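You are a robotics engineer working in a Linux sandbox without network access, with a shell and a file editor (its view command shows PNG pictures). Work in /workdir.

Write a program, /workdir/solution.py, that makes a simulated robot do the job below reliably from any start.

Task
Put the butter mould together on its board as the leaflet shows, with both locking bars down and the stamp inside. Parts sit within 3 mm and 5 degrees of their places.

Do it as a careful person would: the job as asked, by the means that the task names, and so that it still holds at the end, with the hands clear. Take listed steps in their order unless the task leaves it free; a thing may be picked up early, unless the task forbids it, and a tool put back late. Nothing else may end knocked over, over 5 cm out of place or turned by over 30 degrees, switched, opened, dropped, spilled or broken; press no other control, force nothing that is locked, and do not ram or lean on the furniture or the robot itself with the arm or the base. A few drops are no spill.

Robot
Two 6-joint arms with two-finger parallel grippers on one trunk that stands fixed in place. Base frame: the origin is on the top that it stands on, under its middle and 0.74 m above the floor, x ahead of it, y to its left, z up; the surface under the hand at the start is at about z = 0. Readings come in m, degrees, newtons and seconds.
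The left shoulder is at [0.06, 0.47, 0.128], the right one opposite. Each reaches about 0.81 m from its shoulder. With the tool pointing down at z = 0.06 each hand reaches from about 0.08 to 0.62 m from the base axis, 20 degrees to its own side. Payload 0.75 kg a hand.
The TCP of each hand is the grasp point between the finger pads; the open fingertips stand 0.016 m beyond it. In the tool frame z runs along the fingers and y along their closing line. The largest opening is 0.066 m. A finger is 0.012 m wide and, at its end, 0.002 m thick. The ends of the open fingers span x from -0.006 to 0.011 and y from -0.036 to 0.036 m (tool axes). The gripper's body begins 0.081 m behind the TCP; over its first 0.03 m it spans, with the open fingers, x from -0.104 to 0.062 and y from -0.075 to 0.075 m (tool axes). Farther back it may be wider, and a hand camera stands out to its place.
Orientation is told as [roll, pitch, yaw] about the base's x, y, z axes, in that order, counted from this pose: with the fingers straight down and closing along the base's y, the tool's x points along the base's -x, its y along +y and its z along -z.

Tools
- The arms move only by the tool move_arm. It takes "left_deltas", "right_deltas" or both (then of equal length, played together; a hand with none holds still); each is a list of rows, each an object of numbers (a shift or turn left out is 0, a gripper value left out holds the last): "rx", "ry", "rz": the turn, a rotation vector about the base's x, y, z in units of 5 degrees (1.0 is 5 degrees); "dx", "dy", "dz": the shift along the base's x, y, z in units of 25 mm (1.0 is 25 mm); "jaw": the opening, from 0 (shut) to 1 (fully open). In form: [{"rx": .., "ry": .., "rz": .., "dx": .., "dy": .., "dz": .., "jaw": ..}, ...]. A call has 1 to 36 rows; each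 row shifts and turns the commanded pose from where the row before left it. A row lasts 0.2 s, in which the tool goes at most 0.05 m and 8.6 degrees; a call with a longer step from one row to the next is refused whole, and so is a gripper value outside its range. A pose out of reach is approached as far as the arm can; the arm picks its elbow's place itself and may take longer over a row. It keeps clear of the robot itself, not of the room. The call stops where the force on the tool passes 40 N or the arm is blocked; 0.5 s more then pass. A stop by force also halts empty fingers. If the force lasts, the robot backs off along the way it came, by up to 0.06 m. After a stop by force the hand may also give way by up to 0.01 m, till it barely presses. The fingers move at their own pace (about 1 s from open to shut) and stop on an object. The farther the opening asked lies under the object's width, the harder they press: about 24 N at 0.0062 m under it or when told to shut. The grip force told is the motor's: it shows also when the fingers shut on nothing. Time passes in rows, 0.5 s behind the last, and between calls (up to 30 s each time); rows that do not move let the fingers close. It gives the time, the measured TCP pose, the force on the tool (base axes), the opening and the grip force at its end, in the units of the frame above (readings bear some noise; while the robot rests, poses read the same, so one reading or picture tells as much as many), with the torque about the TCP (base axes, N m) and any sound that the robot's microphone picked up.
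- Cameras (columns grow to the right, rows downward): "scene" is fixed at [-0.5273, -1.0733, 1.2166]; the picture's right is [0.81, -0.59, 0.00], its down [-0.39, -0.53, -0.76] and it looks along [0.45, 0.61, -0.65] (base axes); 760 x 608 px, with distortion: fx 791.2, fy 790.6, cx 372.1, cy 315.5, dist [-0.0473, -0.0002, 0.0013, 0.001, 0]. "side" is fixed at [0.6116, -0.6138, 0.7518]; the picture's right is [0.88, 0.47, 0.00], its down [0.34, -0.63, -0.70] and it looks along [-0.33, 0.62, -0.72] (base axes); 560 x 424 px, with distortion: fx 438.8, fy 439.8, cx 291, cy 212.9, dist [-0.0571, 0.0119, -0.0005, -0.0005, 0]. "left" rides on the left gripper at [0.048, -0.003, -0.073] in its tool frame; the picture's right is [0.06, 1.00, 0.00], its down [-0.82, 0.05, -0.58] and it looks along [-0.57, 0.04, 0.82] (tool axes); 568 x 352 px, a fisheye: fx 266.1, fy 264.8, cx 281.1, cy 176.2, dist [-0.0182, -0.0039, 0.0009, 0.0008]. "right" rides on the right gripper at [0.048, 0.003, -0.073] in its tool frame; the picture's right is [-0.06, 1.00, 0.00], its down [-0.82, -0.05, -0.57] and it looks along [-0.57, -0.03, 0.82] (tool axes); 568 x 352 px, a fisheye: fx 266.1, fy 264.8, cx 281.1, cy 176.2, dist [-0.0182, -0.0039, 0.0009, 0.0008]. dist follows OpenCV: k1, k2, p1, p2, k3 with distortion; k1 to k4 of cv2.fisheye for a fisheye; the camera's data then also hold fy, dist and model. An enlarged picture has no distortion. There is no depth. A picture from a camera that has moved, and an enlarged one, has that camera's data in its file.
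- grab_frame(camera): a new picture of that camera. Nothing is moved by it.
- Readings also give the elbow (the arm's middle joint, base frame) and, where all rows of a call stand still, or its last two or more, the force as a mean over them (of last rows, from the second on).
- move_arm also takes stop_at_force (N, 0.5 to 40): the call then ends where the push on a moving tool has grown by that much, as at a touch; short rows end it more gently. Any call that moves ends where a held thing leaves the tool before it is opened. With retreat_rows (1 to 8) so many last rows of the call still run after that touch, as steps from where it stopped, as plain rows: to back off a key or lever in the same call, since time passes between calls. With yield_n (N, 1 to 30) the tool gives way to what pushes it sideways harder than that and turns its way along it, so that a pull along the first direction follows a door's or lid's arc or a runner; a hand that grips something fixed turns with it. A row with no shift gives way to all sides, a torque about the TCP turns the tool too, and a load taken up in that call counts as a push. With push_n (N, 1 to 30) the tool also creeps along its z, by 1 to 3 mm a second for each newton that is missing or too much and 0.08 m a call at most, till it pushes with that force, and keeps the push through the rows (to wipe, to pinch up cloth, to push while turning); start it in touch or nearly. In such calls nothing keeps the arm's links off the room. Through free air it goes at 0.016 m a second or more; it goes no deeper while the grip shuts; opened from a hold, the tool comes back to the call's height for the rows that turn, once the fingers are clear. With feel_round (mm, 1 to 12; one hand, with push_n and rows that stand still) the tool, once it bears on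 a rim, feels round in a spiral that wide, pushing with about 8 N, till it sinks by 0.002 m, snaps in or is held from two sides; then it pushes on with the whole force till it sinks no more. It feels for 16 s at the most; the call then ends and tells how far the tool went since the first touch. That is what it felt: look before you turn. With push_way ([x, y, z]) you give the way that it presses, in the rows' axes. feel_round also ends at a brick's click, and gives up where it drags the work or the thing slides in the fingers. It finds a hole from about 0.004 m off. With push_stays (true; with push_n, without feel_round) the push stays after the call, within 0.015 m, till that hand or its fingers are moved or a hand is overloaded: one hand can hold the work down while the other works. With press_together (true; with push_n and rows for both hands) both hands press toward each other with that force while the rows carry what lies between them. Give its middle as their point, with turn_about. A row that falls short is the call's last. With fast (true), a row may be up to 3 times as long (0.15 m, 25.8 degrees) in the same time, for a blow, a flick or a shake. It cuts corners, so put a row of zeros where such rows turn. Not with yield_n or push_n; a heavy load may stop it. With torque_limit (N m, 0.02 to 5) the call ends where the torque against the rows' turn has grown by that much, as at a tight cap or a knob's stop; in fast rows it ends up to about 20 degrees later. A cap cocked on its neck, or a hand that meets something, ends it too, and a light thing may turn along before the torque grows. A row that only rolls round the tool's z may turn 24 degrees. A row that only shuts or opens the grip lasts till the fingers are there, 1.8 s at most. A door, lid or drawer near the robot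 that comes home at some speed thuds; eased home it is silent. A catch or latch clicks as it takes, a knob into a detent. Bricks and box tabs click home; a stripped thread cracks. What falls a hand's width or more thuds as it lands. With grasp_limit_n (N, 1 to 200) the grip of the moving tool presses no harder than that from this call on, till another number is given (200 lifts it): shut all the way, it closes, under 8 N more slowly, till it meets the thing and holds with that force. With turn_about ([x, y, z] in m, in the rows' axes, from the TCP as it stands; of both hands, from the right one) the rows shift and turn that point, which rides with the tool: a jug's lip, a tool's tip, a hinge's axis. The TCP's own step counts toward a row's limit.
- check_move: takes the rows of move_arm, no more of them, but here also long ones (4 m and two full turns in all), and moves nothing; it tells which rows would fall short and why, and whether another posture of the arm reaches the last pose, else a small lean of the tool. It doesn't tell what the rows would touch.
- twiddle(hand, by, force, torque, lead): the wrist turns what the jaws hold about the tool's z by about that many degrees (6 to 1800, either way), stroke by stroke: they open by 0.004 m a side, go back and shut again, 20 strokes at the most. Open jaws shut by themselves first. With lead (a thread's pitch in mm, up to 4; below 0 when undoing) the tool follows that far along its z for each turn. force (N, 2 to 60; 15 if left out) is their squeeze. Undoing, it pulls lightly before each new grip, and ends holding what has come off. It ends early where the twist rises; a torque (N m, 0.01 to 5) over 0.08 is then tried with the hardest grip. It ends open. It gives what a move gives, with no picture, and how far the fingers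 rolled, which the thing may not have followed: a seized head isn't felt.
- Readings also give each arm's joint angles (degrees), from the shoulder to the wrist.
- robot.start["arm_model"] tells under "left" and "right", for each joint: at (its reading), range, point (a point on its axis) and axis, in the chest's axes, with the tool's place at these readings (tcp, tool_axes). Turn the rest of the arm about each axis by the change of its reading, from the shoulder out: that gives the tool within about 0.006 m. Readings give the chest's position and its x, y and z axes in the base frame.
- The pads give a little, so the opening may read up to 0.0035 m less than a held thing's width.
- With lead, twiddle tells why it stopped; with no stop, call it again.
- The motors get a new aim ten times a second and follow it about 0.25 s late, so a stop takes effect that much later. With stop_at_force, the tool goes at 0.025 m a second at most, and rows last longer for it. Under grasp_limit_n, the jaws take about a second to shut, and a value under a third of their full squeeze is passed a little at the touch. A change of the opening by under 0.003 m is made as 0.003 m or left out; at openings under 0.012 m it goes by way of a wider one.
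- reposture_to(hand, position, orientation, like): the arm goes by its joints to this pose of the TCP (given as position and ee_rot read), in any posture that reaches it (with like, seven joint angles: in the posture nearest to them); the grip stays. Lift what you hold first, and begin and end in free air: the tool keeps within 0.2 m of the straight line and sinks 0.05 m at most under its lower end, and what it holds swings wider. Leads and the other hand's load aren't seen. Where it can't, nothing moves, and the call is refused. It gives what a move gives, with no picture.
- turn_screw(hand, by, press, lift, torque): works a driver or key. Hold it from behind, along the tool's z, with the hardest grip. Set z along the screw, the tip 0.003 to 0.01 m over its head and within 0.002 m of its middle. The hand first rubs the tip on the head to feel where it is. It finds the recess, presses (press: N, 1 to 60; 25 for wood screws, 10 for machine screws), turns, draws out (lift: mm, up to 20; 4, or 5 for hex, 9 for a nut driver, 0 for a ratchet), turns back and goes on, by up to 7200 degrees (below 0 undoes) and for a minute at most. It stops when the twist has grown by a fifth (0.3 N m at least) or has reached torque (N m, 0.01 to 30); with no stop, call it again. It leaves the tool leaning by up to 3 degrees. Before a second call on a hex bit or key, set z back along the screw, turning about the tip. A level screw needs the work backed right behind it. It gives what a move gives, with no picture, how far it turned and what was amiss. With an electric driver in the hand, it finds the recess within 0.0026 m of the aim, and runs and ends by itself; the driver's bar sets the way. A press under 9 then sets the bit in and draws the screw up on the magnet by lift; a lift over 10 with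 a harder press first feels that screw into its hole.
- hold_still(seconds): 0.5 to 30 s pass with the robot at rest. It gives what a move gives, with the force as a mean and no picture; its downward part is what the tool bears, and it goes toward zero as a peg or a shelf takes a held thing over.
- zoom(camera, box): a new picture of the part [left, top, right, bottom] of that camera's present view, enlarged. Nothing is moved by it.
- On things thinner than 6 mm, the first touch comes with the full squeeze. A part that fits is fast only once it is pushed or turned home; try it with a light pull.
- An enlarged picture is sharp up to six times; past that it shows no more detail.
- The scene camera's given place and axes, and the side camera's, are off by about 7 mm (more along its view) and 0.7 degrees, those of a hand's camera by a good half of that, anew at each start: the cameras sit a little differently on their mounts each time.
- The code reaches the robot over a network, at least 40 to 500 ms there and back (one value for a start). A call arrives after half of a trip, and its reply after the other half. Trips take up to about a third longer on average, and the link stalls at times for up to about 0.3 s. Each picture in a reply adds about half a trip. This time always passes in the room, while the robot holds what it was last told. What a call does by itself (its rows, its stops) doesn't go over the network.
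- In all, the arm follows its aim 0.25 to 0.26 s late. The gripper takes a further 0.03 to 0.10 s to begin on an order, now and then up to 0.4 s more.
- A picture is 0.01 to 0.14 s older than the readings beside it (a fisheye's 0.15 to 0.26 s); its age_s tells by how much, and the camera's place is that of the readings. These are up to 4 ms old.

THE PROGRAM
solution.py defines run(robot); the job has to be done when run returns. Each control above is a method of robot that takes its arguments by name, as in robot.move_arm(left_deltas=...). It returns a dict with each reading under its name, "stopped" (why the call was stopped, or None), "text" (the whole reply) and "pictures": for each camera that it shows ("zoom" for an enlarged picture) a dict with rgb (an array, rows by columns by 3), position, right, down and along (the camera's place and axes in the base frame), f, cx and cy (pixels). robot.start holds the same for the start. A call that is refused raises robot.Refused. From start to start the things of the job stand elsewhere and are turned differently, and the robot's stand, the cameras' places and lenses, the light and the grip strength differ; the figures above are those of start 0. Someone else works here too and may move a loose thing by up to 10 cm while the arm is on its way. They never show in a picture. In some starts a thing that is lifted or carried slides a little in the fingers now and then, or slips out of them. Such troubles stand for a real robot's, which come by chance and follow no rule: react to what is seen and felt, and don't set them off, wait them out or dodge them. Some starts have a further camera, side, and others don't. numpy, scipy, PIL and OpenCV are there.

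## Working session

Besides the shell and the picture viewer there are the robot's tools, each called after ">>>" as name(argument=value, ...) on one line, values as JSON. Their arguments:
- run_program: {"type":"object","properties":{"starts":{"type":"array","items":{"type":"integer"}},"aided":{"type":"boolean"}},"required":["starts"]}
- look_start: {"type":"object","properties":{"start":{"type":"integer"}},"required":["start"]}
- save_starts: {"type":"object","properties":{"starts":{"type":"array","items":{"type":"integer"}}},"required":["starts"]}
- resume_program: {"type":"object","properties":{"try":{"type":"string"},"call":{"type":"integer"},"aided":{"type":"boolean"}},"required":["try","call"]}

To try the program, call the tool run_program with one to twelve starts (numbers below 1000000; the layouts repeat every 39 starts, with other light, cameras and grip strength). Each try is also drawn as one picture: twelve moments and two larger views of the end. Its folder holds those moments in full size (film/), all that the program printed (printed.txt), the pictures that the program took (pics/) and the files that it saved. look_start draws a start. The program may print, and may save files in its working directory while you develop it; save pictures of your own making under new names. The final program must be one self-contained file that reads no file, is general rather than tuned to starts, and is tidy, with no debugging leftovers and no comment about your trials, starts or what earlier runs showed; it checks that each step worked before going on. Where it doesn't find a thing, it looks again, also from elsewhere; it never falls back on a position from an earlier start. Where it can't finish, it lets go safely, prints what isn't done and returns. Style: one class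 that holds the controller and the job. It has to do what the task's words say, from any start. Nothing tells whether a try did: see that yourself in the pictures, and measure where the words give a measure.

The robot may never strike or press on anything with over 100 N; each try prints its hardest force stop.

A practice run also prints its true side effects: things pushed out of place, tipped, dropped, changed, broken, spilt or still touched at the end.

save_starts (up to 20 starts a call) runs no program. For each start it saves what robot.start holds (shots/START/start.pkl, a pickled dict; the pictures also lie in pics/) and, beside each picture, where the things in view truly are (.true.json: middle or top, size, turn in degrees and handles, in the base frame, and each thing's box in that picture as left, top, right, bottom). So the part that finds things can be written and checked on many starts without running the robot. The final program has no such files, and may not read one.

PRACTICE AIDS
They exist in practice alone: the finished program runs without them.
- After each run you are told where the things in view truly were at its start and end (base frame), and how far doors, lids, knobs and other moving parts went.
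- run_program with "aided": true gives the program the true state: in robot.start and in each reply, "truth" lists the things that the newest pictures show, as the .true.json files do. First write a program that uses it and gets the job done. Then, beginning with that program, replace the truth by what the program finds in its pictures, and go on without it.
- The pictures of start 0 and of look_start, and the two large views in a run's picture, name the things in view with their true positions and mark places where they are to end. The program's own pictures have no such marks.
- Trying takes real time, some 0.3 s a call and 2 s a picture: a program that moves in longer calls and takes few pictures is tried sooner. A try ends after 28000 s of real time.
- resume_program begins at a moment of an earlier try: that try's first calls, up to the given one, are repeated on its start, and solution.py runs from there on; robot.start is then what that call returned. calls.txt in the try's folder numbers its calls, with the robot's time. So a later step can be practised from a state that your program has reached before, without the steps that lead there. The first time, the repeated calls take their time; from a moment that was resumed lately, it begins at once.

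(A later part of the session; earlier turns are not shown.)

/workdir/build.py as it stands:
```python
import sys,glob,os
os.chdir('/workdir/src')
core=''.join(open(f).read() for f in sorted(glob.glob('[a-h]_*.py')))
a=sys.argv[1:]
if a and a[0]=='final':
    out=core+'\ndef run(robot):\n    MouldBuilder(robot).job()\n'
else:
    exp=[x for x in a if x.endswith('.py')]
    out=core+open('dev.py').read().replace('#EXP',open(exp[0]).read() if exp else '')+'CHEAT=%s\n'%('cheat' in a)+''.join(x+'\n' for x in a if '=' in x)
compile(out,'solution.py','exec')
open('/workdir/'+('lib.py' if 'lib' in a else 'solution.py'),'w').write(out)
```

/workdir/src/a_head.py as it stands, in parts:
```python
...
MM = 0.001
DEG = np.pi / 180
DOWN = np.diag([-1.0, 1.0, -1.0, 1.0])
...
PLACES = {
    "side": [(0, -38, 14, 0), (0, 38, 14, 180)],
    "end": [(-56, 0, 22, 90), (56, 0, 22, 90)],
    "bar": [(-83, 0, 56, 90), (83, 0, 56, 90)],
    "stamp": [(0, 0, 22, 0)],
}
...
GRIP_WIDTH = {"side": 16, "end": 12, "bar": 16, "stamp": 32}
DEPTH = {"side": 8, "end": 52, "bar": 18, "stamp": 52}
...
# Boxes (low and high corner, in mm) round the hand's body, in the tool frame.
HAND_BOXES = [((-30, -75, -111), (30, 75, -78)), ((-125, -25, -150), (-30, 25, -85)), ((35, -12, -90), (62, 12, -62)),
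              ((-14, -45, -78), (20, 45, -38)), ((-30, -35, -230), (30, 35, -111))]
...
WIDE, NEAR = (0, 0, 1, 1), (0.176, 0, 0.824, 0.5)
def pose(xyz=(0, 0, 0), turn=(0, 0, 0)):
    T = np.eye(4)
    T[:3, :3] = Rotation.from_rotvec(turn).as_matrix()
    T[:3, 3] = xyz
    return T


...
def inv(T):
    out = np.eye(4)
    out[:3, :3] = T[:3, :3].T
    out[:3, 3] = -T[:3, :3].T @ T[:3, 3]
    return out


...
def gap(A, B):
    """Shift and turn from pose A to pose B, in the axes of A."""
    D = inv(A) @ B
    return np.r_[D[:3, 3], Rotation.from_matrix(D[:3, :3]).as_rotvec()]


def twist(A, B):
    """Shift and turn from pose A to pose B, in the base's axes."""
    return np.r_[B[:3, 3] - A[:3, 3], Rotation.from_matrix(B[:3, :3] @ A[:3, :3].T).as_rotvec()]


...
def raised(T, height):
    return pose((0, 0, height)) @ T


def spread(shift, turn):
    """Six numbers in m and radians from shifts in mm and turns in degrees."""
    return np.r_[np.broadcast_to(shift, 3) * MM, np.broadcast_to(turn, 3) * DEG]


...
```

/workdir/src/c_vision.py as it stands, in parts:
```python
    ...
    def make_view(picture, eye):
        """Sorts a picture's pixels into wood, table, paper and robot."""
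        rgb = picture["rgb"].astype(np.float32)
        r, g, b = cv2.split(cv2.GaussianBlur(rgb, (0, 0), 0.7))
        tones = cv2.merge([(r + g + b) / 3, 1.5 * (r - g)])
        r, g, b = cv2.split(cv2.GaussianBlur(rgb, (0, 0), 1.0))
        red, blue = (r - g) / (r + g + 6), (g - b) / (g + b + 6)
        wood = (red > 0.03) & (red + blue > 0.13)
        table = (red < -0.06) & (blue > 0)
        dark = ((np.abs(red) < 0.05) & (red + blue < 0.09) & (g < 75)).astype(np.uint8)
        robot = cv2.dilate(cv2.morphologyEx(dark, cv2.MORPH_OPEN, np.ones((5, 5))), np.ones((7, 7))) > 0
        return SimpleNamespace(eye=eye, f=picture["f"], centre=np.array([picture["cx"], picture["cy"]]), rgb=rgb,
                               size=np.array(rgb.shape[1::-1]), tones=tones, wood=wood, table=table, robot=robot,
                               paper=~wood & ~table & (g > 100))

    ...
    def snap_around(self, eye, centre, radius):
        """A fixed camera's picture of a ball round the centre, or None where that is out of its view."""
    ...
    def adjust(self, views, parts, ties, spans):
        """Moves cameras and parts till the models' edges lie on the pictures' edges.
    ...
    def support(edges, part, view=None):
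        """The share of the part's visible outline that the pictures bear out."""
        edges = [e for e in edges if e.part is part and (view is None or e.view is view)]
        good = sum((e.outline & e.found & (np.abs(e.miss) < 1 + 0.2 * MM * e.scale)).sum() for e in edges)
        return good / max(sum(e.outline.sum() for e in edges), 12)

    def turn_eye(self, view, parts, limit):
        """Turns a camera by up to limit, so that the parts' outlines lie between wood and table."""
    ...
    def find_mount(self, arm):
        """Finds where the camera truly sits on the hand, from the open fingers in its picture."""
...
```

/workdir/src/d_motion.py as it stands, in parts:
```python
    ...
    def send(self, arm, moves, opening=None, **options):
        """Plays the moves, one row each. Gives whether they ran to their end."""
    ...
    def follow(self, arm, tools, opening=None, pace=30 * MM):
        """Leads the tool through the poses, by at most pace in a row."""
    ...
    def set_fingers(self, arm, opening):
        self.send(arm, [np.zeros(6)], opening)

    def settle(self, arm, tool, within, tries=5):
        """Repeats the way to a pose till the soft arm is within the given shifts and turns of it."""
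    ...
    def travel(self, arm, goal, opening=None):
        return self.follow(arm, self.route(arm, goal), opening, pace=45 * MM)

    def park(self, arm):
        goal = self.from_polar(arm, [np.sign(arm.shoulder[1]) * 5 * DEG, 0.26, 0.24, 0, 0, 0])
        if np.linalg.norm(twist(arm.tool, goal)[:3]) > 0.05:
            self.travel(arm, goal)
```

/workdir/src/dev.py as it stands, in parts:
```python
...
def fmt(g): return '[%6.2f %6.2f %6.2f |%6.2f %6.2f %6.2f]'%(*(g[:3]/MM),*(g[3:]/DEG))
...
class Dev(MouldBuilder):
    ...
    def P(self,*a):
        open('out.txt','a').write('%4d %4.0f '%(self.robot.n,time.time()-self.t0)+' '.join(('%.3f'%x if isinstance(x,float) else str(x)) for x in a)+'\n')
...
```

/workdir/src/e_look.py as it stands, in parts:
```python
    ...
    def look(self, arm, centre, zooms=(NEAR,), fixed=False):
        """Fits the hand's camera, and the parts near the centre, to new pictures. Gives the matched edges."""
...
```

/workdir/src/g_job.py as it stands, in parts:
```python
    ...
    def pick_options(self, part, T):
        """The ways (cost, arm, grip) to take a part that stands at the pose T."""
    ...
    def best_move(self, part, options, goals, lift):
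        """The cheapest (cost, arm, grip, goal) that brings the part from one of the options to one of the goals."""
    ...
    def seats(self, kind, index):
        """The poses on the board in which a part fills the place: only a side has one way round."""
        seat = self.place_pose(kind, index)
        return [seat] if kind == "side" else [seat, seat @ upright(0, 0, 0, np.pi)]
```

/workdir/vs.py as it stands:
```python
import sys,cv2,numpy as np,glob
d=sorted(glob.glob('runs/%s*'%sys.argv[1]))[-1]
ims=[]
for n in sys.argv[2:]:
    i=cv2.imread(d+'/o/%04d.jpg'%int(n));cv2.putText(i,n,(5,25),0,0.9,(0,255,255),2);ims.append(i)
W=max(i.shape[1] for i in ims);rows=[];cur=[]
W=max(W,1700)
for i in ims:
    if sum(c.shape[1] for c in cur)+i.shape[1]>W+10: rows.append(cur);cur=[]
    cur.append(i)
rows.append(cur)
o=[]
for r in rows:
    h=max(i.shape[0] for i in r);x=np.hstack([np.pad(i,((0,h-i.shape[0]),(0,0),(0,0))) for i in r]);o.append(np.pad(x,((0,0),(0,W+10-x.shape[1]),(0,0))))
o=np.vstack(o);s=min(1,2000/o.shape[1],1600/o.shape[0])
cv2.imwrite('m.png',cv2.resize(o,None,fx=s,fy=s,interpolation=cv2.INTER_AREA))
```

View /workdir/m.png

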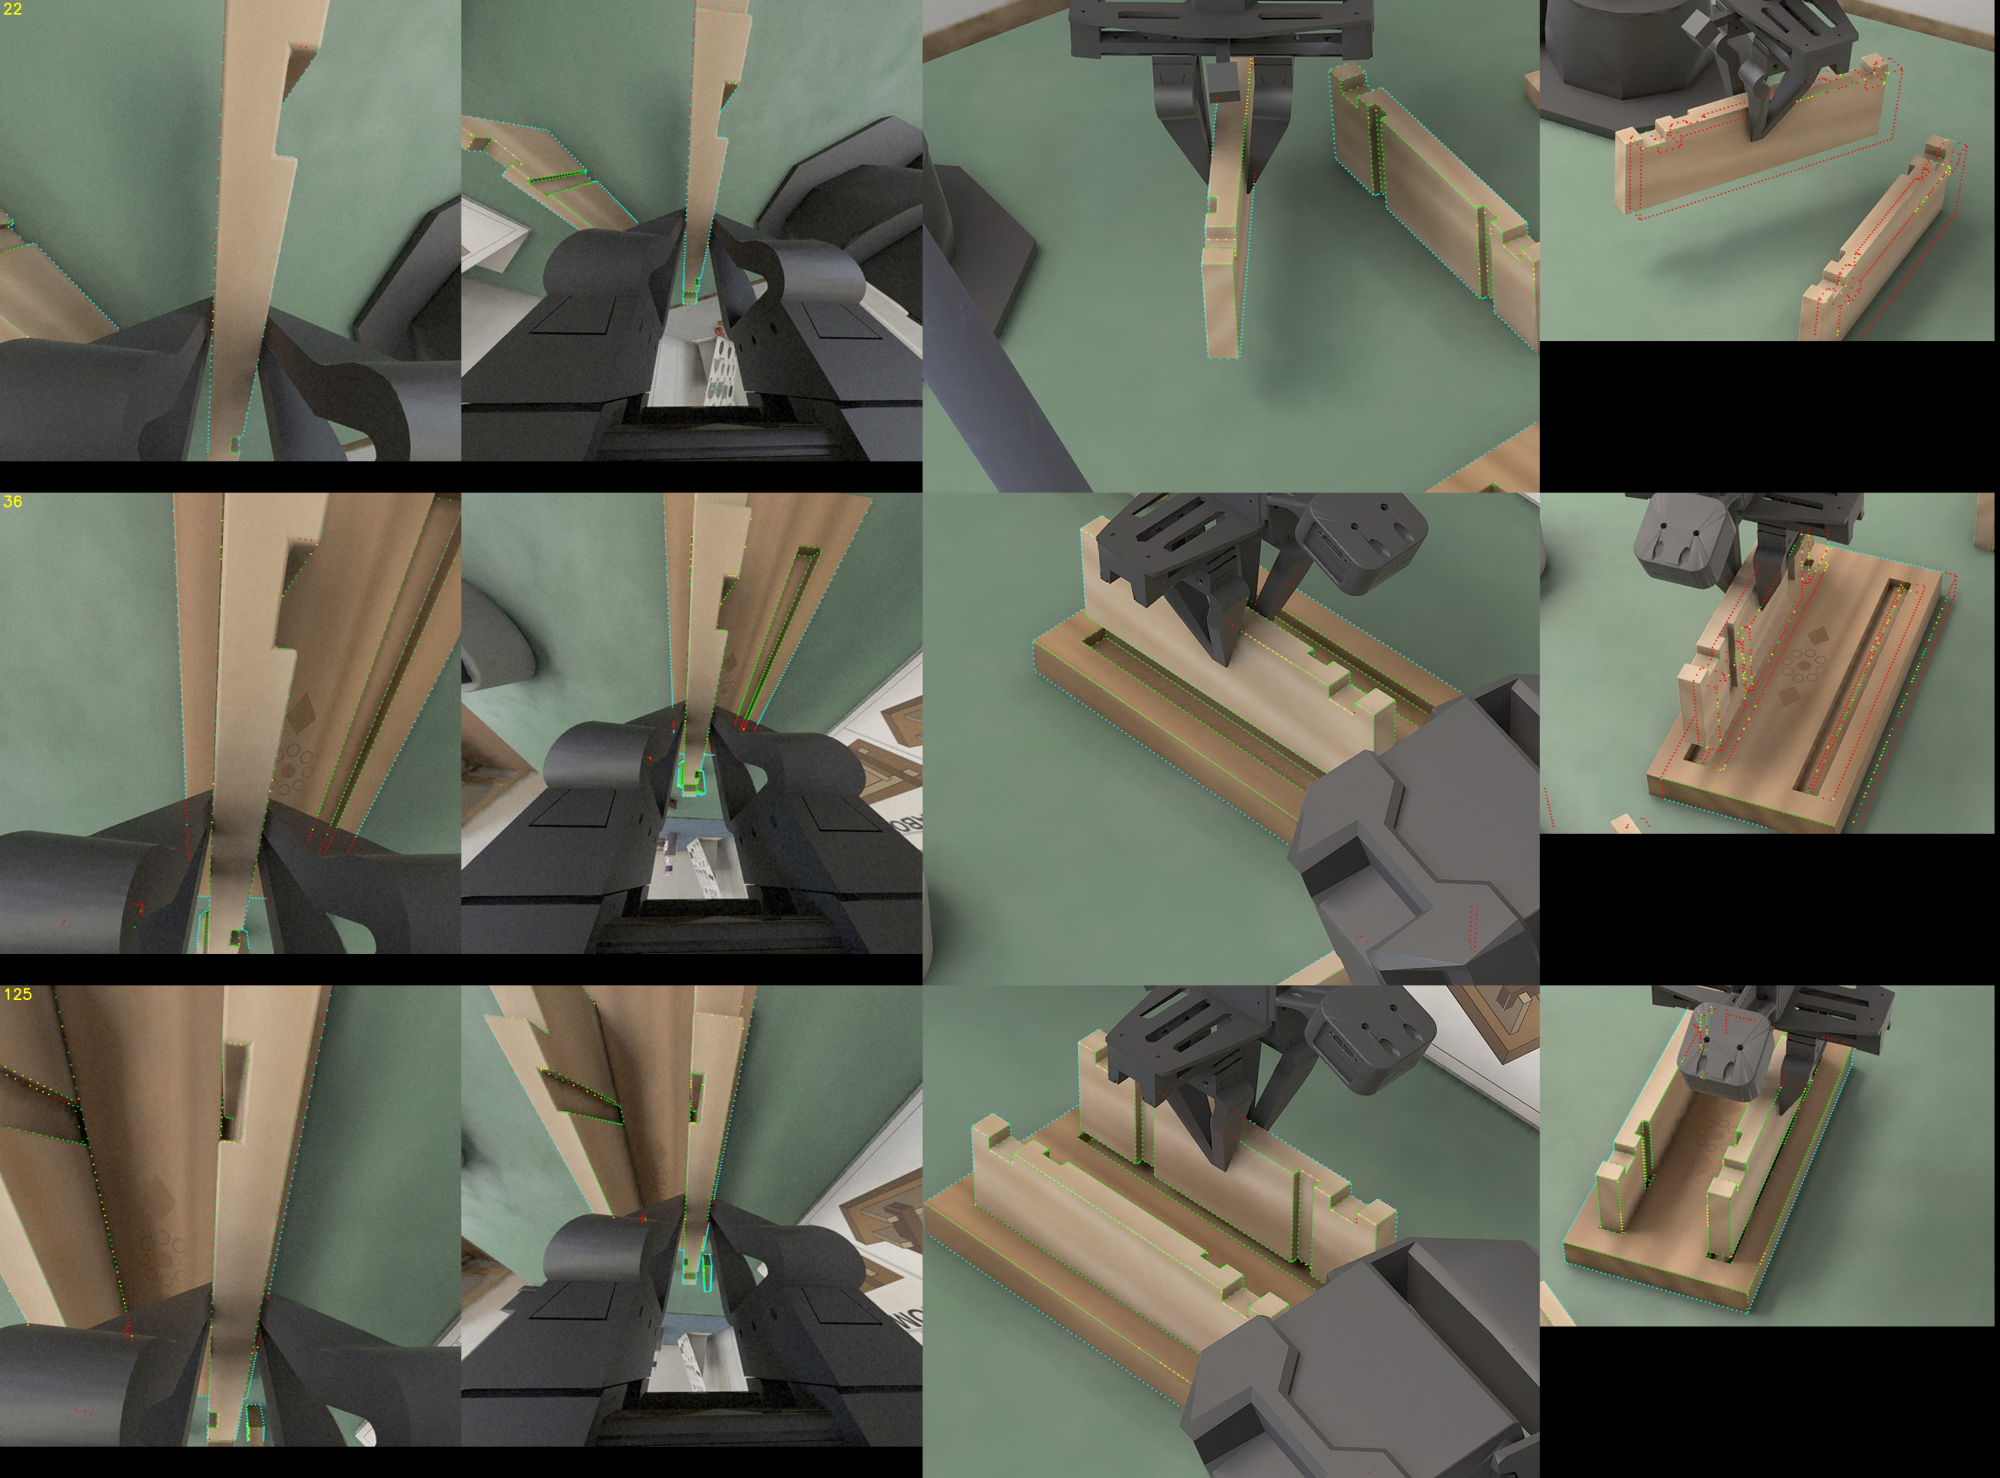

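```bash
cd /workdir/src && python3 - <<'E'
s=open('a_head.py').read()
s=s.replace("((35, -12, -90), (62, 12, -62))","((30, -25, -105), (72, 25, -60))")
open('a_head.py','w').write(s)
s=open('c_vision.py').read()
s=s.replace("dark = ((np.abs(red) < 0.05) & (red + blue < 0.09) & (g < 75)).astype(np.uint8)","dark = (~wood & ~table & (g < 100) | (g < 40) & (np.abs(red) < 0.08)).astype(np.uint8)")
open('c_vision.py','w').write(s)
E
cat > dev_exp2.py <<'E'
    def job(self):
        for arm in self.arms:
            self.find_mount(arm); self.P('mount',arm.name,np.round(arm.mount[:3,3]*1000,1))
        for arm in self.arms:
            self.look(arm,self.board.T[:3,3],(WIDE,))
        for arm in self.arms: self.park(arm)
        for eye in self.fixed:
            v=self.snap_around(eye,self.board.T[:3,3],.35)
            self.turn_eye(v,self.parts,2*DEG)
            e=self.adjust([v],self.parts,[(eye,None,eye.T,eye.doubt)],(8,5,4,3,2)); eye.doubt=spread(1,.05)
            self.P('fixed',[round(self.support(e,p),2) for p in self.parts])
        for kind in PLACES:
          for index in range(len(PLACES[kind])):
            opts=[(self.best_move(p,self.pick_options(p,p.T),[self.board.T@s for s in self.seats(kind,index)],DEPTH[kind]*MM+.012),p) for p in self.parts if p.kind==kind and p.seat is None]
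            (cost,arm,grip,goal),part=min(opts,key=lambda o:o[0][0])
            for other in self.arms:
                if other is not arm: self.park(other)
            seat=inv(self.board.T)@goal
            self.P('PLAN',kind,cost,arm.name,fmt(gap(np.eye(4),grip@DOWN)))
            w=GRIP_WIDTH[kind]*MM
            self.travel(arm,raised(part.T@grip,.07),w+.03)
            self.look(arm,part.T[:3,3],(WIDE,))
            self.settle(arm,raised(part.T@grip,.045),spread((2,2,4),1))
            self.look(arm,part.T[:3,3])
            self.set_fingers(arm,w+.014)
            self.settle(arm,part.T@grip,spread((1,1,2),.8))
            self.P('grip err',fmt(gap(part.T@grip,arm.tool)))
            self.set_fingers(arm,0)
            self.P('opening',arm.opening)
            arm.held=part; arm.grip=inv(arm.tool)@part.T; arm.square_grip=inv(grip)
            self.follow(arm,[raised(arm.tool,.05)],pace=.015)
            self.look(arm,part.T[:3,3],(NEAR,WIDE))
            g=lambda T:self.board.T@seat@T@inv(arm.grip)
            rim=DEPTH[kind]*MM
            self.travel(arm,g(pose((0,0,rim+.035))))
            self.look(arm,goal[:3,3],(NEAR,WIDE))
            for off in ((0,2),(0,-1.5),(2,0),(0,1),(0,0),(0,0),(0,0)):
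                o=pose((off[0]*MM,off[1]*MM,0))
                self.follow(arm,[g(o@pose((0,0,rim+.03)))],pace=.012)
                self.follow(arm,[g(o@pose((0,0,rim+.016)))],pace=.012)
                self.look(arm,goal[:3,3],(NEAR,WIDE))
                self.P('PECK',kind,off)
                slack=None;res=None
                for k in range(40):
                    m=twist(part.T,self.board.T@seat@o); h=-m[2]
                    turn=np.sign(m[3:])*np.maximum(np.abs(m[3:])-.3*DEG,0)*.6
                    step=.002 if h>rim-.006 or h<.008 else .006
                    mv=np.r_[m[:2]*(.5 if h>rim+.003 else .25),-step,turn]
                    mv[:3]+=np.cross(turn,arm.tool[:3,3]-part.T[:3,3])
                    self.send(arm,[mv])
                    lag=twist(arm.read,arm.aim); e=gap(self.board.T@seat,part.T)
                    if e[2]>rim+.002: slack=lag if slack is None or slack[2]>lag[2] else slack
                    if e[2]<rim+.006: self.P('step',fmt(e-[0,0,rim,0,0,0]),'lag',fmt(lag),arm.force)
                    if slack is not None and lag[2]<slack[2]-.008: res='blocked';break
                    if any(off) and e[2]<min(rim-.005,.006 if kind=='bar' else 1): res='in';break
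                self.look(arm,goal[:3,3],(NEAR,WIDE),True); e=gap(self.board.T@seat,part.T)
                self.P('RESULT',res,fmt(e),'board',np.round(self.board.T[:2,3]*1000,1))
                if not any(off) and e[2]<.002: break
                self.send(arm,[np.r_[0,0,.006,0,0,0]]*4)
            self.send(arm,[slack-lag+[0,0,.002,0,0,0]])
            self.P('unload',fmt(gap(self.board.T@seat,part.T)),'lag',fmt(twist(arm.read,arm.aim)),arm.force)
            self.set_fingers(arm,w+.008)
            self.P('open',fmt(gap(self.board.T@seat,part.T)))
            arm.held=None; part.seat=seat
            self.follow(arm,[raised(arm.tool,.06)],pace=.015)
            self.look(arm,goal[:3,3],(NEAR,WIDE),True); self.P('FINAL',fmt(gap(self.board.T@seat,part.T)))
E
cd .. && python3 build.py dev_exp2.py cheat
```

```text
(no output)
```

>>> run_program(starts=[25], aided=true)

```text
start 25: the program ran to its end; ended at 1176 s after 1379 calls; force stops 0; side effects: none; picture: runs/010_start25/film.png
truly, at the start (base frame, m): mould board middle [0.195, -0.009, 0.011], turned -178.0 degrees; grooved mould side middle [0.21, 0.323, 0.03], turned 87.0 degrees; mould end middle [0.284, -0.143, 0.026], turned -120.0 degrees; notched locking bar middle [0.387, -0.129, 0.014], turned 169.0 degrees; grooved mould side middle [0.376, 0.286, 0.03], turned 41.0 degrees; mould end middle [0.085, -0.167, 0.026], turned -122.0 degrees; notched locking bar middle [0.405, -0.264, 0.014], turned -136.0 degrees; butter stamp middle [0.122, 0.29, 0.042], turned -148.0 degrees; mould leaflet middle [0.599, 0.02, 0.133], turned -91.0 degrees
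truly, at the end (base frame, m): mould board middle [0.188, 0.025, 0.011], turned -177.0 degrees; grooved mould side middle [0.186, 0.06, 0.045], turned -177.0 degrees; mould end middle [0.133, 0.013, 0.064], turned 2.0 degrees; notched locking bar middle [0.384, -0.132, 0.014], turned 171.0 degrees; grooved mould side middle [0.19, 0.017, 0.03], turned 3.0 degrees; mould end middle [0.212, 0.018, 0.044], turned 54.0 degrees; notched locking bar middle [0.104, 0.015, 0.062], turned 3.0 degrees; butter stamp middle [0.155, 0.185, 0.042], turned -155.0 degrees; mould leaflet middle [0.599, 0.02, 0.133], turned -91.0 degrees
```

```bash
cd /workdir; grep -E "PLAN|PECK|RESULT|FINAL|opening|grip err|fixed|mount|Error" runs/010_start25/out.txt | cut -c1-150 | head -70
```

```text
   1    1 mount left [ 49.4   1.3 -76.6]
   2    2 mount right [ 44.5   3.4 -71.6]
   7   10 fixed [np.float64(1.0), np.float64(1.0), np.float64(1.0), np.float64(1.0), np.float64(1.0), np.float64(0.83), np.float64(1.0), np.float64(0.
   8   11 fixed [np.float64(1.0), np.float64(1.0), np.float64(1.0), np.float64(0.99), np.float64(1.0), np.float64(1.0), np.float64(1.0), np.float64(1.
   8   11 PLAN side 0.012 left [  0.00   0.00  43.00 |  0.00   0.00 180.00]
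  14   19 grip err [ -0.66  -0.14  -1.31 | -0.29  -0.03  -0.16]
  15   20 opening 0.015
  25   37 PECK side (0, 2)
  47   61 RESULT blocked [  0.26   2.36   7.52 | -0.28   0.10  -0.19] board [195.8  -8.4]
  52   68 PECK side (0, -1.5)
  76   92 RESULT in [  0.33  -0.01   2.71 |  0.42   0.60  -0.04] board [195.9  -8.3]
  81   98 PECK side (2, 0)
 109  128 RESULT blocked [  3.99   0.54   4.16 | -0.07  -1.99   0.09] board [194.6  -3.1]
 114  134 PECK side (0, 1)
 138  157 RESULT in [ -0.19   0.96   1.08 | -0.03   0.62  -0.05] board [194.1   1.8]
 143  164 PECK side (0, 0)
 170  194 RESULT blocked [  0.57   1.16   3.09 |  0.29  -1.47  -0.04] board [193.5   5.8]
 175  202 PECK side (0, 0)
 200  229 RESULT blocked [ -0.63   1.19   6.10 |  0.42   0.23  -0.06] board [191.6  10.7]
 205  236 PECK side (0, 0)
 233  268 RESULT blocked [  0.37   0.95   0.00 |  0.18   0.19  -0.08] board [190.6  13.9]
 240  279 FINAL [  0.40   0.53  -0.01 | -0.31   0.10  -0.03]
 240  279 PLAN side 0.023 left [  0.00   0.00  43.00 |  0.00   0.00   0.00]
 247  287 grip err [ -0.42   0.55  -1.12 | -0.05  -0.05   0.05]
 248  288 opening 0.015
 258  304 PECK side (0, 2)
 274  322 RESULT in [ -0.06   0.48   2.70 | -0.23  -0.05   0.03] board [189.9  14.5]
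 279  330 PECK side (0, -1.5)
 304  349 RESULT in [  0.39  -3.20   2.50 |  1.11  -1.24  -0.35] board [189.   19.2]
 309  354 PECK side (2, 0)
 334  373 RESULT in [  2.14  -0.40   1.45 |  0.14  -0.18   0.33] board [188.9  19.2]
 339  378 PECK side (0, 1)
 364  398 RESULT in [  0.23   0.15   1.10 | -0.94  -0.42   0.33] board [188.8  19.3]
 369  403 PECK side (0, 0)
 403  433 RESULT blocked [  1.42  -2.56  -5.21 | -1.03  -1.22   0.27] board [188.7  19.4]
 410  441 FINAL [ -0.03  -0.42   0.00 |  0.54  -0.01  -0.26]
 411  446 PLAN end 0.469 right [  0.00   0.00  40.00 | 12.56  -0.00 179.56]
 417  456 grip err [  0.70   0.06   0.42 |  0.01   0.04  -0.08]
 418  457 opening 0.011
 428  473 PECK end (0, 2)
 448  498 RESULT blocked [ -4.44   3.16  49.28 |  0.24   5.38  -0.15] board [188.8  20. ]
 453  505 PECK end (0, -1.5)
 469  523 RESULT in [  0.49  -1.14  46.32 |  0.14   0.34  -0.31] board [188.7  20.2]
 474  531 PECK end (2, 0)
 491  549 RESULT in [  1.53   0.20  46.48 |  0.03   0.27   0.11] board [188.7  20.2]
 496  556 PECK end (0, 1)
 513  576 RESULT in [  0.49  -0.14  46.51 |  0.15   0.08   0.28] board [188.7  20.2]
 518  583 PECK end (0, 0)
 542  612 RESULT blocked [  0.06   0.77  15.59 |  0.29   0.30   0.11] board [188.7  20.2]
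 547  621 PECK end (0, 0)
 567  644 RESULT blocked [ -0.35   0.34  22.62 |  0.62   0.91  -0.22] board [188.7  20.3]
 572  651 PECK end (0, 0)
 595  676 RESULT blocked [ -0.26   0.43  15.73 |  0.19   0.20  -0.24] board [188.7  20.3]
 603  687 FINAL [ -0.29  -0.79   0.01 |  0.84  -0.01  -0.32]
 603  687 PLAN end 0.025 right [  0.00   0.00  40.00 |  0.00   0.00   0.00]
 613  700 grip err [ -0.58   0.39   1.95 |  0.21  -0.04   0.02]
 614  702 opening 0.011
 624  720 PECK end (0, 2)
 644  743 RESULT in [  1.39   0.48  46.27 | -0.47  -0.57  -0.14] board [189.  21.]
 649  750 PECK end (0, -1.5)
 670  773 RESULT blocked [  0.14  -0.71  50.25 |  0.11  -0.51   0.28] board [189.1  20.9]
 675  780 PECK end (2, 0)
 695  800 RESULT in [  1.49   0.53  45.12 | -0.13  -0.30  -0.02] board [189.  21.]
 700  807 PECK end (0, 1)
 723  831 RESULT in [  0.19   0.04  46.45 | -0.24  -0.35   0.08] board [188.9  21. ]
 728  838 PECK end (0, 0)
 755  872 RESULT blocked [ -0.26  -1.09  20.64 | -0.36   0.00   0.22] board [189.   21.1]
 760  879 PECK end (0, 0)
 791  915 RESULT blocked [  1.11  -0.25  15.92 | -0.20  -0.27  -0.08] board [189.   21.2]
 796  923 PECK end (0, 0)
```

View /workdir/runs/010_start25/film.png

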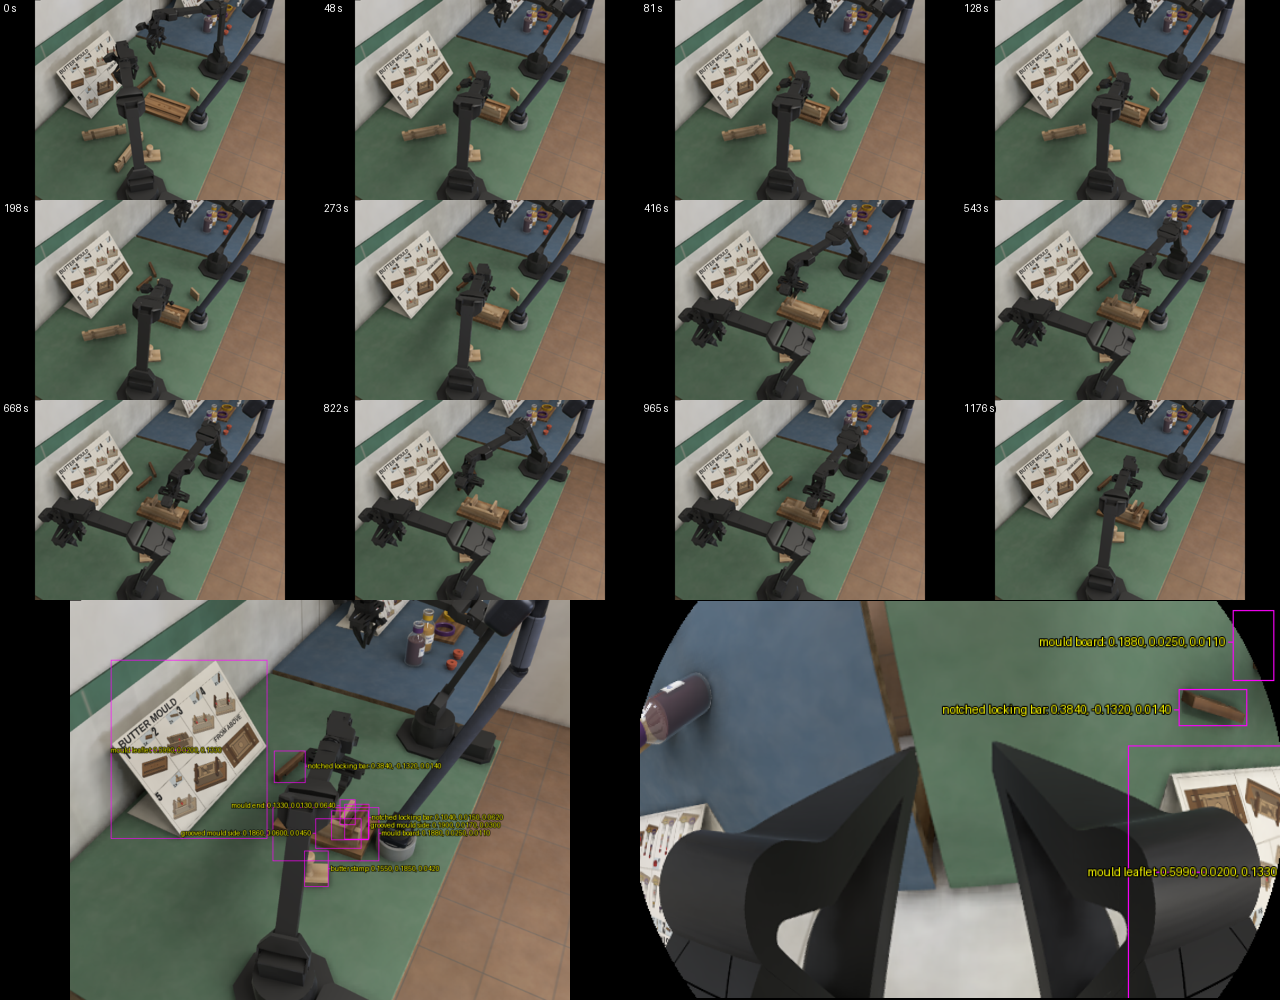

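```bash
cd /workdir && awk '$1>=25 && $1<=170' runs/010_start25/out.txt | cut -c1-175 | sed 's/  */ /g'
```

```text
 25 37 look l 2 d [ -0.24 -0.38 0.24 | 0.12 -0.20 0.01] grip [ -0.40 -0.03 -0.09 | -0.01 -0.12 -0.07] bo1.00 si*0.95 en1.00 en0.42
 25 37 PECK side (0, 2)
 36 49 step [ 0.64 1.07 5.03 | 0.32 0.26 0.01] lag [ 2.54 -2.29 -4.35 | 0.32 0.42 0.07] [-0.6 0.2 -0.3]
 37 49 step [ 0.59 0.24 2.55 | 0.02 0.17 0.03] lag [ 2.77 -3.35 -3.85 | 0.02 0.33 0.05] [-0.7 0.7 -0.4]
 38 50 step [ 0.49 1.13 0.55 | 0.02 0.17 0.05] lag [ 2.83 -2.89 -3.85 | 0.02 0.33 0.05] [ 0.8 0.6 -0.8]
 39 51 step [ 0.11 1.98 0.33 | 0.23 0.27 -0.05] lag [ 2.66 -2.40 -5.65 | 0.23 0.42 0.17] [-0.3 0.9 0.4]
 40 53 step [ -0.10 2.37 -0.07 | 0.33 0.28 -0.05] lag [ 2.49 -2.11 -7.25 | 0.32 0.42 0.17] [-1.4 1.9 5.1]
 41 54 step [ -0.09 2.19 -0.17 | 0.23 0.28 -0.05] lag [ 2.46 -2.12 -9.15 | 0.24 0.42 0.17] [-0.3 2.2 8.2]
 42 55 step [ -0.01 2.16 -0.27 | 0.33 0.28 -0.04] lag [ 2.53 -2.18 -11.05 | 0.34 0.42 0.17] [-1.5 4.2 10.3]
 43 56 step [ -0.01 2.26 -0.27 | 0.33 0.28 -0.04] lag [ 2.53 -2.05 -13.05 | 0.35 0.42 0.17] [-2.7 6.1 13.3]
 47 61 look l 4 d [ -0.66 -0.27 -0.15 | 0.09 -0.10 0.23] grip [ 0.01 -0.27 -0.05 | -0.55 -0.26 -0.19] bo1.00 si*0.94 en0.96 ba1.00 en1.00
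 47 61 RESULT blocked [ 0.26 2.36 7.52 | -0.28 0.10 -0.19] board [195.8 -8.4]
 52 67 look l 2 d [ 0.08 -0.00 -0.12 | -0.07 0.10 -0.01] grip [ 0.08 0.44 0.13 | 0.39 0.04 0.01] bo1.00 si*0.95 en1.00 en0.75
 52 68 PECK side (0, -1.5)
 65 80 step [ 1.33 -1.93 5.88 | 0.15 0.22 -0.05] lag [ 2.35 -1.67 -4.42 | 0.31 0.39 0.02] [-0.4 0.9 -0.7]
 66 81 step [ 1.49 -2.20 4.80 | 0.05 0.13 -0.04] lag [ 3.12 -2.06 -5.32 | 0.21 0.29 0.01] [-1. 1.3 -0.2]
 67 82 step [ 1.48 -2.07 1.90 | -0.15 0.14 -0.12] lag [ 3.88 -2.08 -4.42 | 0.01 0.29 0.10] [-0.3 0.4 -0.5]
 68 84 step [ 0.78 -0.70 1.41 | 0.16 0.14 -0.12] lag [ 3.56 -1.11 -5.92 | 0.31 0.29 0.12] [-0.5 -0.2 0.2]
 69 84 step [ 0.07 -0.32 -0.11 | 0.26 0.24 -0.10] lag [ 3.15 -0.60 -6.42 | 0.41 0.39 0.13] [-0.2 0.2 -0.5]
 70 85 step [ -0.55 0.18 -1.80 | 0.36 0.25 -0.09] lag [ 2.55 0.09 -6.72 | 0.51 0.39 0.14] [ 0.4 -0.7 0.2]
 71 87 step [ -0.62 0.05 -4.39 | 0.46 0.26 -0.16] lag [ 2.40 0.29 -6.12 | 0.64 0.39 0.25] [ 0.3 -1.3 -0.4]
 72 88 step [ -0.76 0.02 -5.49 | 0.56 0.27 -0.14] lag [ 2.13 0.50 -7.02 | 0.83 0.39 0.26] [ 0.1 -3.1 -0.2]
 76 92 look l 4 d [ -0.40 0.15 0.15 | 0.02 -0.18 0.02] grip [ 0.38 -0.14 0.05 | -0.12 0.16 -0.03] bo1.00 si*0.99 en0.98 ba1.00 en1.00
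 76 92 RESULT in [ 0.33 -0.01 2.71 | 0.42 0.60 -0.04] board [195.9 -8.3]
 81 98 look l 2 d [ 0.66 -1.62 -0.33 | -0.09 0.12 -0.15] grip [ -0.33 0.06 0.08 | 0.15 -0.29 -0.01] bo1.00 si*0.98 en1.00 en0.58
 81 98 PECK side (2, 0)
 95 113 step [ 1.94 0.87 5.52 | 0.54 0.26 0.10] lag [ -1.55 -1.78 -6.36 | 0.34 0.63 -0.31] [ 1. -0.7 0. ]
 96 114 step [ 2.19 0.54 3.62 | 0.53 0.27 0.13] lag [ -1.30 -1.75 -6.46 | 0.48 0.63 -0.31] [ 0.8 -0.7 0. ]
 97 115 step [ 2.24 0.22 1.63 | 0.54 0.28 0.05] lag [ -1.11 -1.87 -6.46 | 0.61 0.63 -0.21] [ 1.1 0.2 -0.1]
 98 116 step [ 2.03 0.33 0.53 | 0.54 0.28 0.06] lag [ -1.25 -1.82 -7.35 | 0.75 0.63 -0.21] [0.8 0.3 1.5]
 99 117 step [ 2.22 0.05 -1.38 | 0.33 0.29 0.08] lag [ -1.05 -1.94 -7.45 | 0.69 0.63 -0.23] [0.4 0.2 2.5]
 100 118 step [ 1.90 0.75 -3.68 | 0.34 0.30 0.00] lag [ -1.29 -1.24 -7.15 | 0.70 0.63 -0.13] [0.8 0.5 1.9]
 101 119 step [ 1.70 0.48 -4.28 | 0.23 0.30 0.11] lag [ -1.52 -1.26 -8.55 | 0.62 0.64 -0.24] [-0.5 0.6 7.3]
 102 120 step [ 1.70 0.48 -4.28 | 0.23 0.30 0.11] lag [ -1.60 -1.15 -10.55 | 0.62 0.64 -0.24] [-0.3 1.1 9.5]
 103 122 step [ 1.68 0.55 -4.27 | 0.33 0.30 0.11] lag [ -1.68 -1.03 -12.55 | 0.72 0.64 -0.23] [-0.4 2.3 13.8]
 104 123 step [ 1.59 0.71 -4.29 | 0.43 0.40 0.11] lag [ -1.76 -0.80 -14.55 | 0.83 0.75 -0.22] [-1.5 4.6 15.7]
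 105 124 step [ 1.58 0.89 -4.29 | 0.53 0.40 0.11] lag [ -1.81 -0.58 -16.55 | 1.00 0.81 -0.21] [-1.5 5.3 16.5]
 109 128 look l 4 d [ -0.37 0.37 0.37 | 0.15 -0.06 0.04] grip [ 2.00 -0.28 0.09 | -0.43 -2.45 -0.05] bo1.00 si*0.99 en0.98 en1.00
 109 128 RESULT blocked [ 3.99 0.54 4.16 | -0.07 -1.99 0.09] board [194.6 -3.1]
 114 134 look l 2 d [ 0.49 -1.42 0.13 | -0.02 0.19 -0.03] grip [ -0.47 0.29 0.06 | 0.44 -0.14 -0.09] bo1.00 si*0.97 en1.00 en0.33
 114 134 PECK side (0, 1)
 128 147 step [ 0.72 1.85 5.01 | 0.35 0.18 -0.24] lag [ 4.12 0.63 -6.07 | 0.51 0.39 0.17] [-0.4 0. -0.2]
 129 148 step [ -0.25 0.93 3.19 | 0.45 0.29 -0.12] lag [ 3.66 0.05 -6.27 | 0.63 0.49 0.09] [-0.2 -0.8 0. ]
 130 149 step [ -0.03 0.53 1.32 | 0.45 0.20 -0.20] lag [ 3.74 -0.45 -6.37 | 0.71 0.40 0.19] [-1.4 -0.5 -0.2]
 131 150 step [ -0.25 -0.30 -1.88 | 0.05 0.21 -0.14] lag [ 3.54 -1.14 -5.17 | 0.40 0.40 0.14] [-1.1 0.7 -0.8]
 132 151 step [ -0.76 0.41 -2.68 | 0.15 0.22 -0.14] lag [ 2.99 -0.87 -6.37 | 0.50 0.40 0.15] [ 0.4 -0.2 -0.6]
 133 152 step [ -0.59 0.57 -4.58 | 0.15 0.22 -0.12] lag [ 3.00 -0.82 -6.47 | 0.50 0.40 0.15] [0. 0.4 0.5]
 134 154 step [ -0.91 0.60 -6.67 | 0.05 0.23 -0.20] lag [ 2.56 -0.83 -6.37 | 0.40 0.40 0.24] [-0.2 -0.3 -0.4]
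 138 157 look l 4 d [ -0.51 0.41 -0.10 | 0.06 -0.17 0.07] grip [ 0.04 0.03 -0.16 | -0.00 0.21 0.16] bo0.99 si*0.99 en0.98 en1.00
 138 157 RESULT in [ -0.19 0.96 1.08 | -0.03 0.62 -0.05] board [194.1 1.8]
 143 164 look l 2 d [ 0.69 -1.24 -0.14 | 0.00 0.10 -0.10] grip [ -0.02 -0.06 0.14 | -0.00 -0.25 0.03] bo1.00 si*0.96 en1.00 en0.42
 143 164 PECK side (0, 0)
 156 177 step [ -0.17 -0.56 4.80 | 0.07 0.04 0.50] lag [ -1.91 -2.39 -4.81 | 0.16 0.39 -0.33] [-0.2 0.3 -0.9]
 157 178 step [ -0.10 -0.39 3.00 | 0.07 0.05 0.52] lag [ -1.89 -2.48 -5.01 | 0.16 0.39 -0.45] [-0.5 0.3 0.5]
 158 179 step [ -0.18 0.56 2.08 | 0.17 0.15 0.42] lag [ -1.93 -1.77 -6.11 | 0.26 0.49 -0.47] [1.3 0.8 0.2]
 159 181 step [ -0.24 0.34 -0.41 | 0.17 0.16 0.35] lag [ -1.98 -1.83 -5.61 | 0.26 0.49 -0.44] [ 0.2 -0.6 -0.1]
 160 182 step [ -0.55 0.50 -1.63 | 0.28 0.27 0.26] lag [ -2.24 -1.65 -6.41 | 0.37 0.59 -0.36] [0.1 0.2 1.5]
 161 183 step [ -1.15 0.65 -2.77 | 0.38 0.48 0.17] lag [ -2.78 -1.43 -7.31 | 0.47 0.79 -0.25] [1. 0.1 2.2]
 162 184 step [ -1.39 0.82 -3.96 | 0.48 0.49 0.18] lag [ -3.19 -1.21 -8.11 | 0.60 0.91 -0.23] [1.8 0.1 1.8]
 163 185 step [ -1.89 1.00 -4.58 | 0.58 0.59 0.18] lag [ -3.85 -0.99 -9.51 | 0.80 1.13 -0.22] [2.6 0.3 4.6]
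 164 187 step [ -1.90 1.00 -4.58 | 0.59 0.59 0.08] lag [ -4.19 -0.88 -11.51 | 0.95 1.32 -0.12] [0.4 1.9 8.6]
 165 188 step [ -1.89 1.10 -4.58 | 0.59 0.59 0.08] lag [ -4.53 -0.66 -13.51 | 1.11 1.50 -0.12] [0.5 0.2 9.1]
 166 190 step [ -1.81 1.22 -4.65 | 0.59 0.49 0.08] lag [ -4.87 -0.43 -15.41 | 1.27 1.59 -0.12] [ 1.8 2.9 10.9]
 170 194 look l 4 d [ -0.76 0.44 -0.13 | 0.03 -0.20 0.07] grip [ 1.37 -0.03 -0.12 | -0.24 -2.15 -0.17] bo0.99 si*0.99 en1.00 en1.00
 170 194 RESULT blocked [ 0.57 1.16 3.09 | 0.29 -1.47 -0.04] board [193.5 5.8]
```

```bash
cd /workdir && python3 vs.py 010 138 274 304
```

```text
(no output)
```

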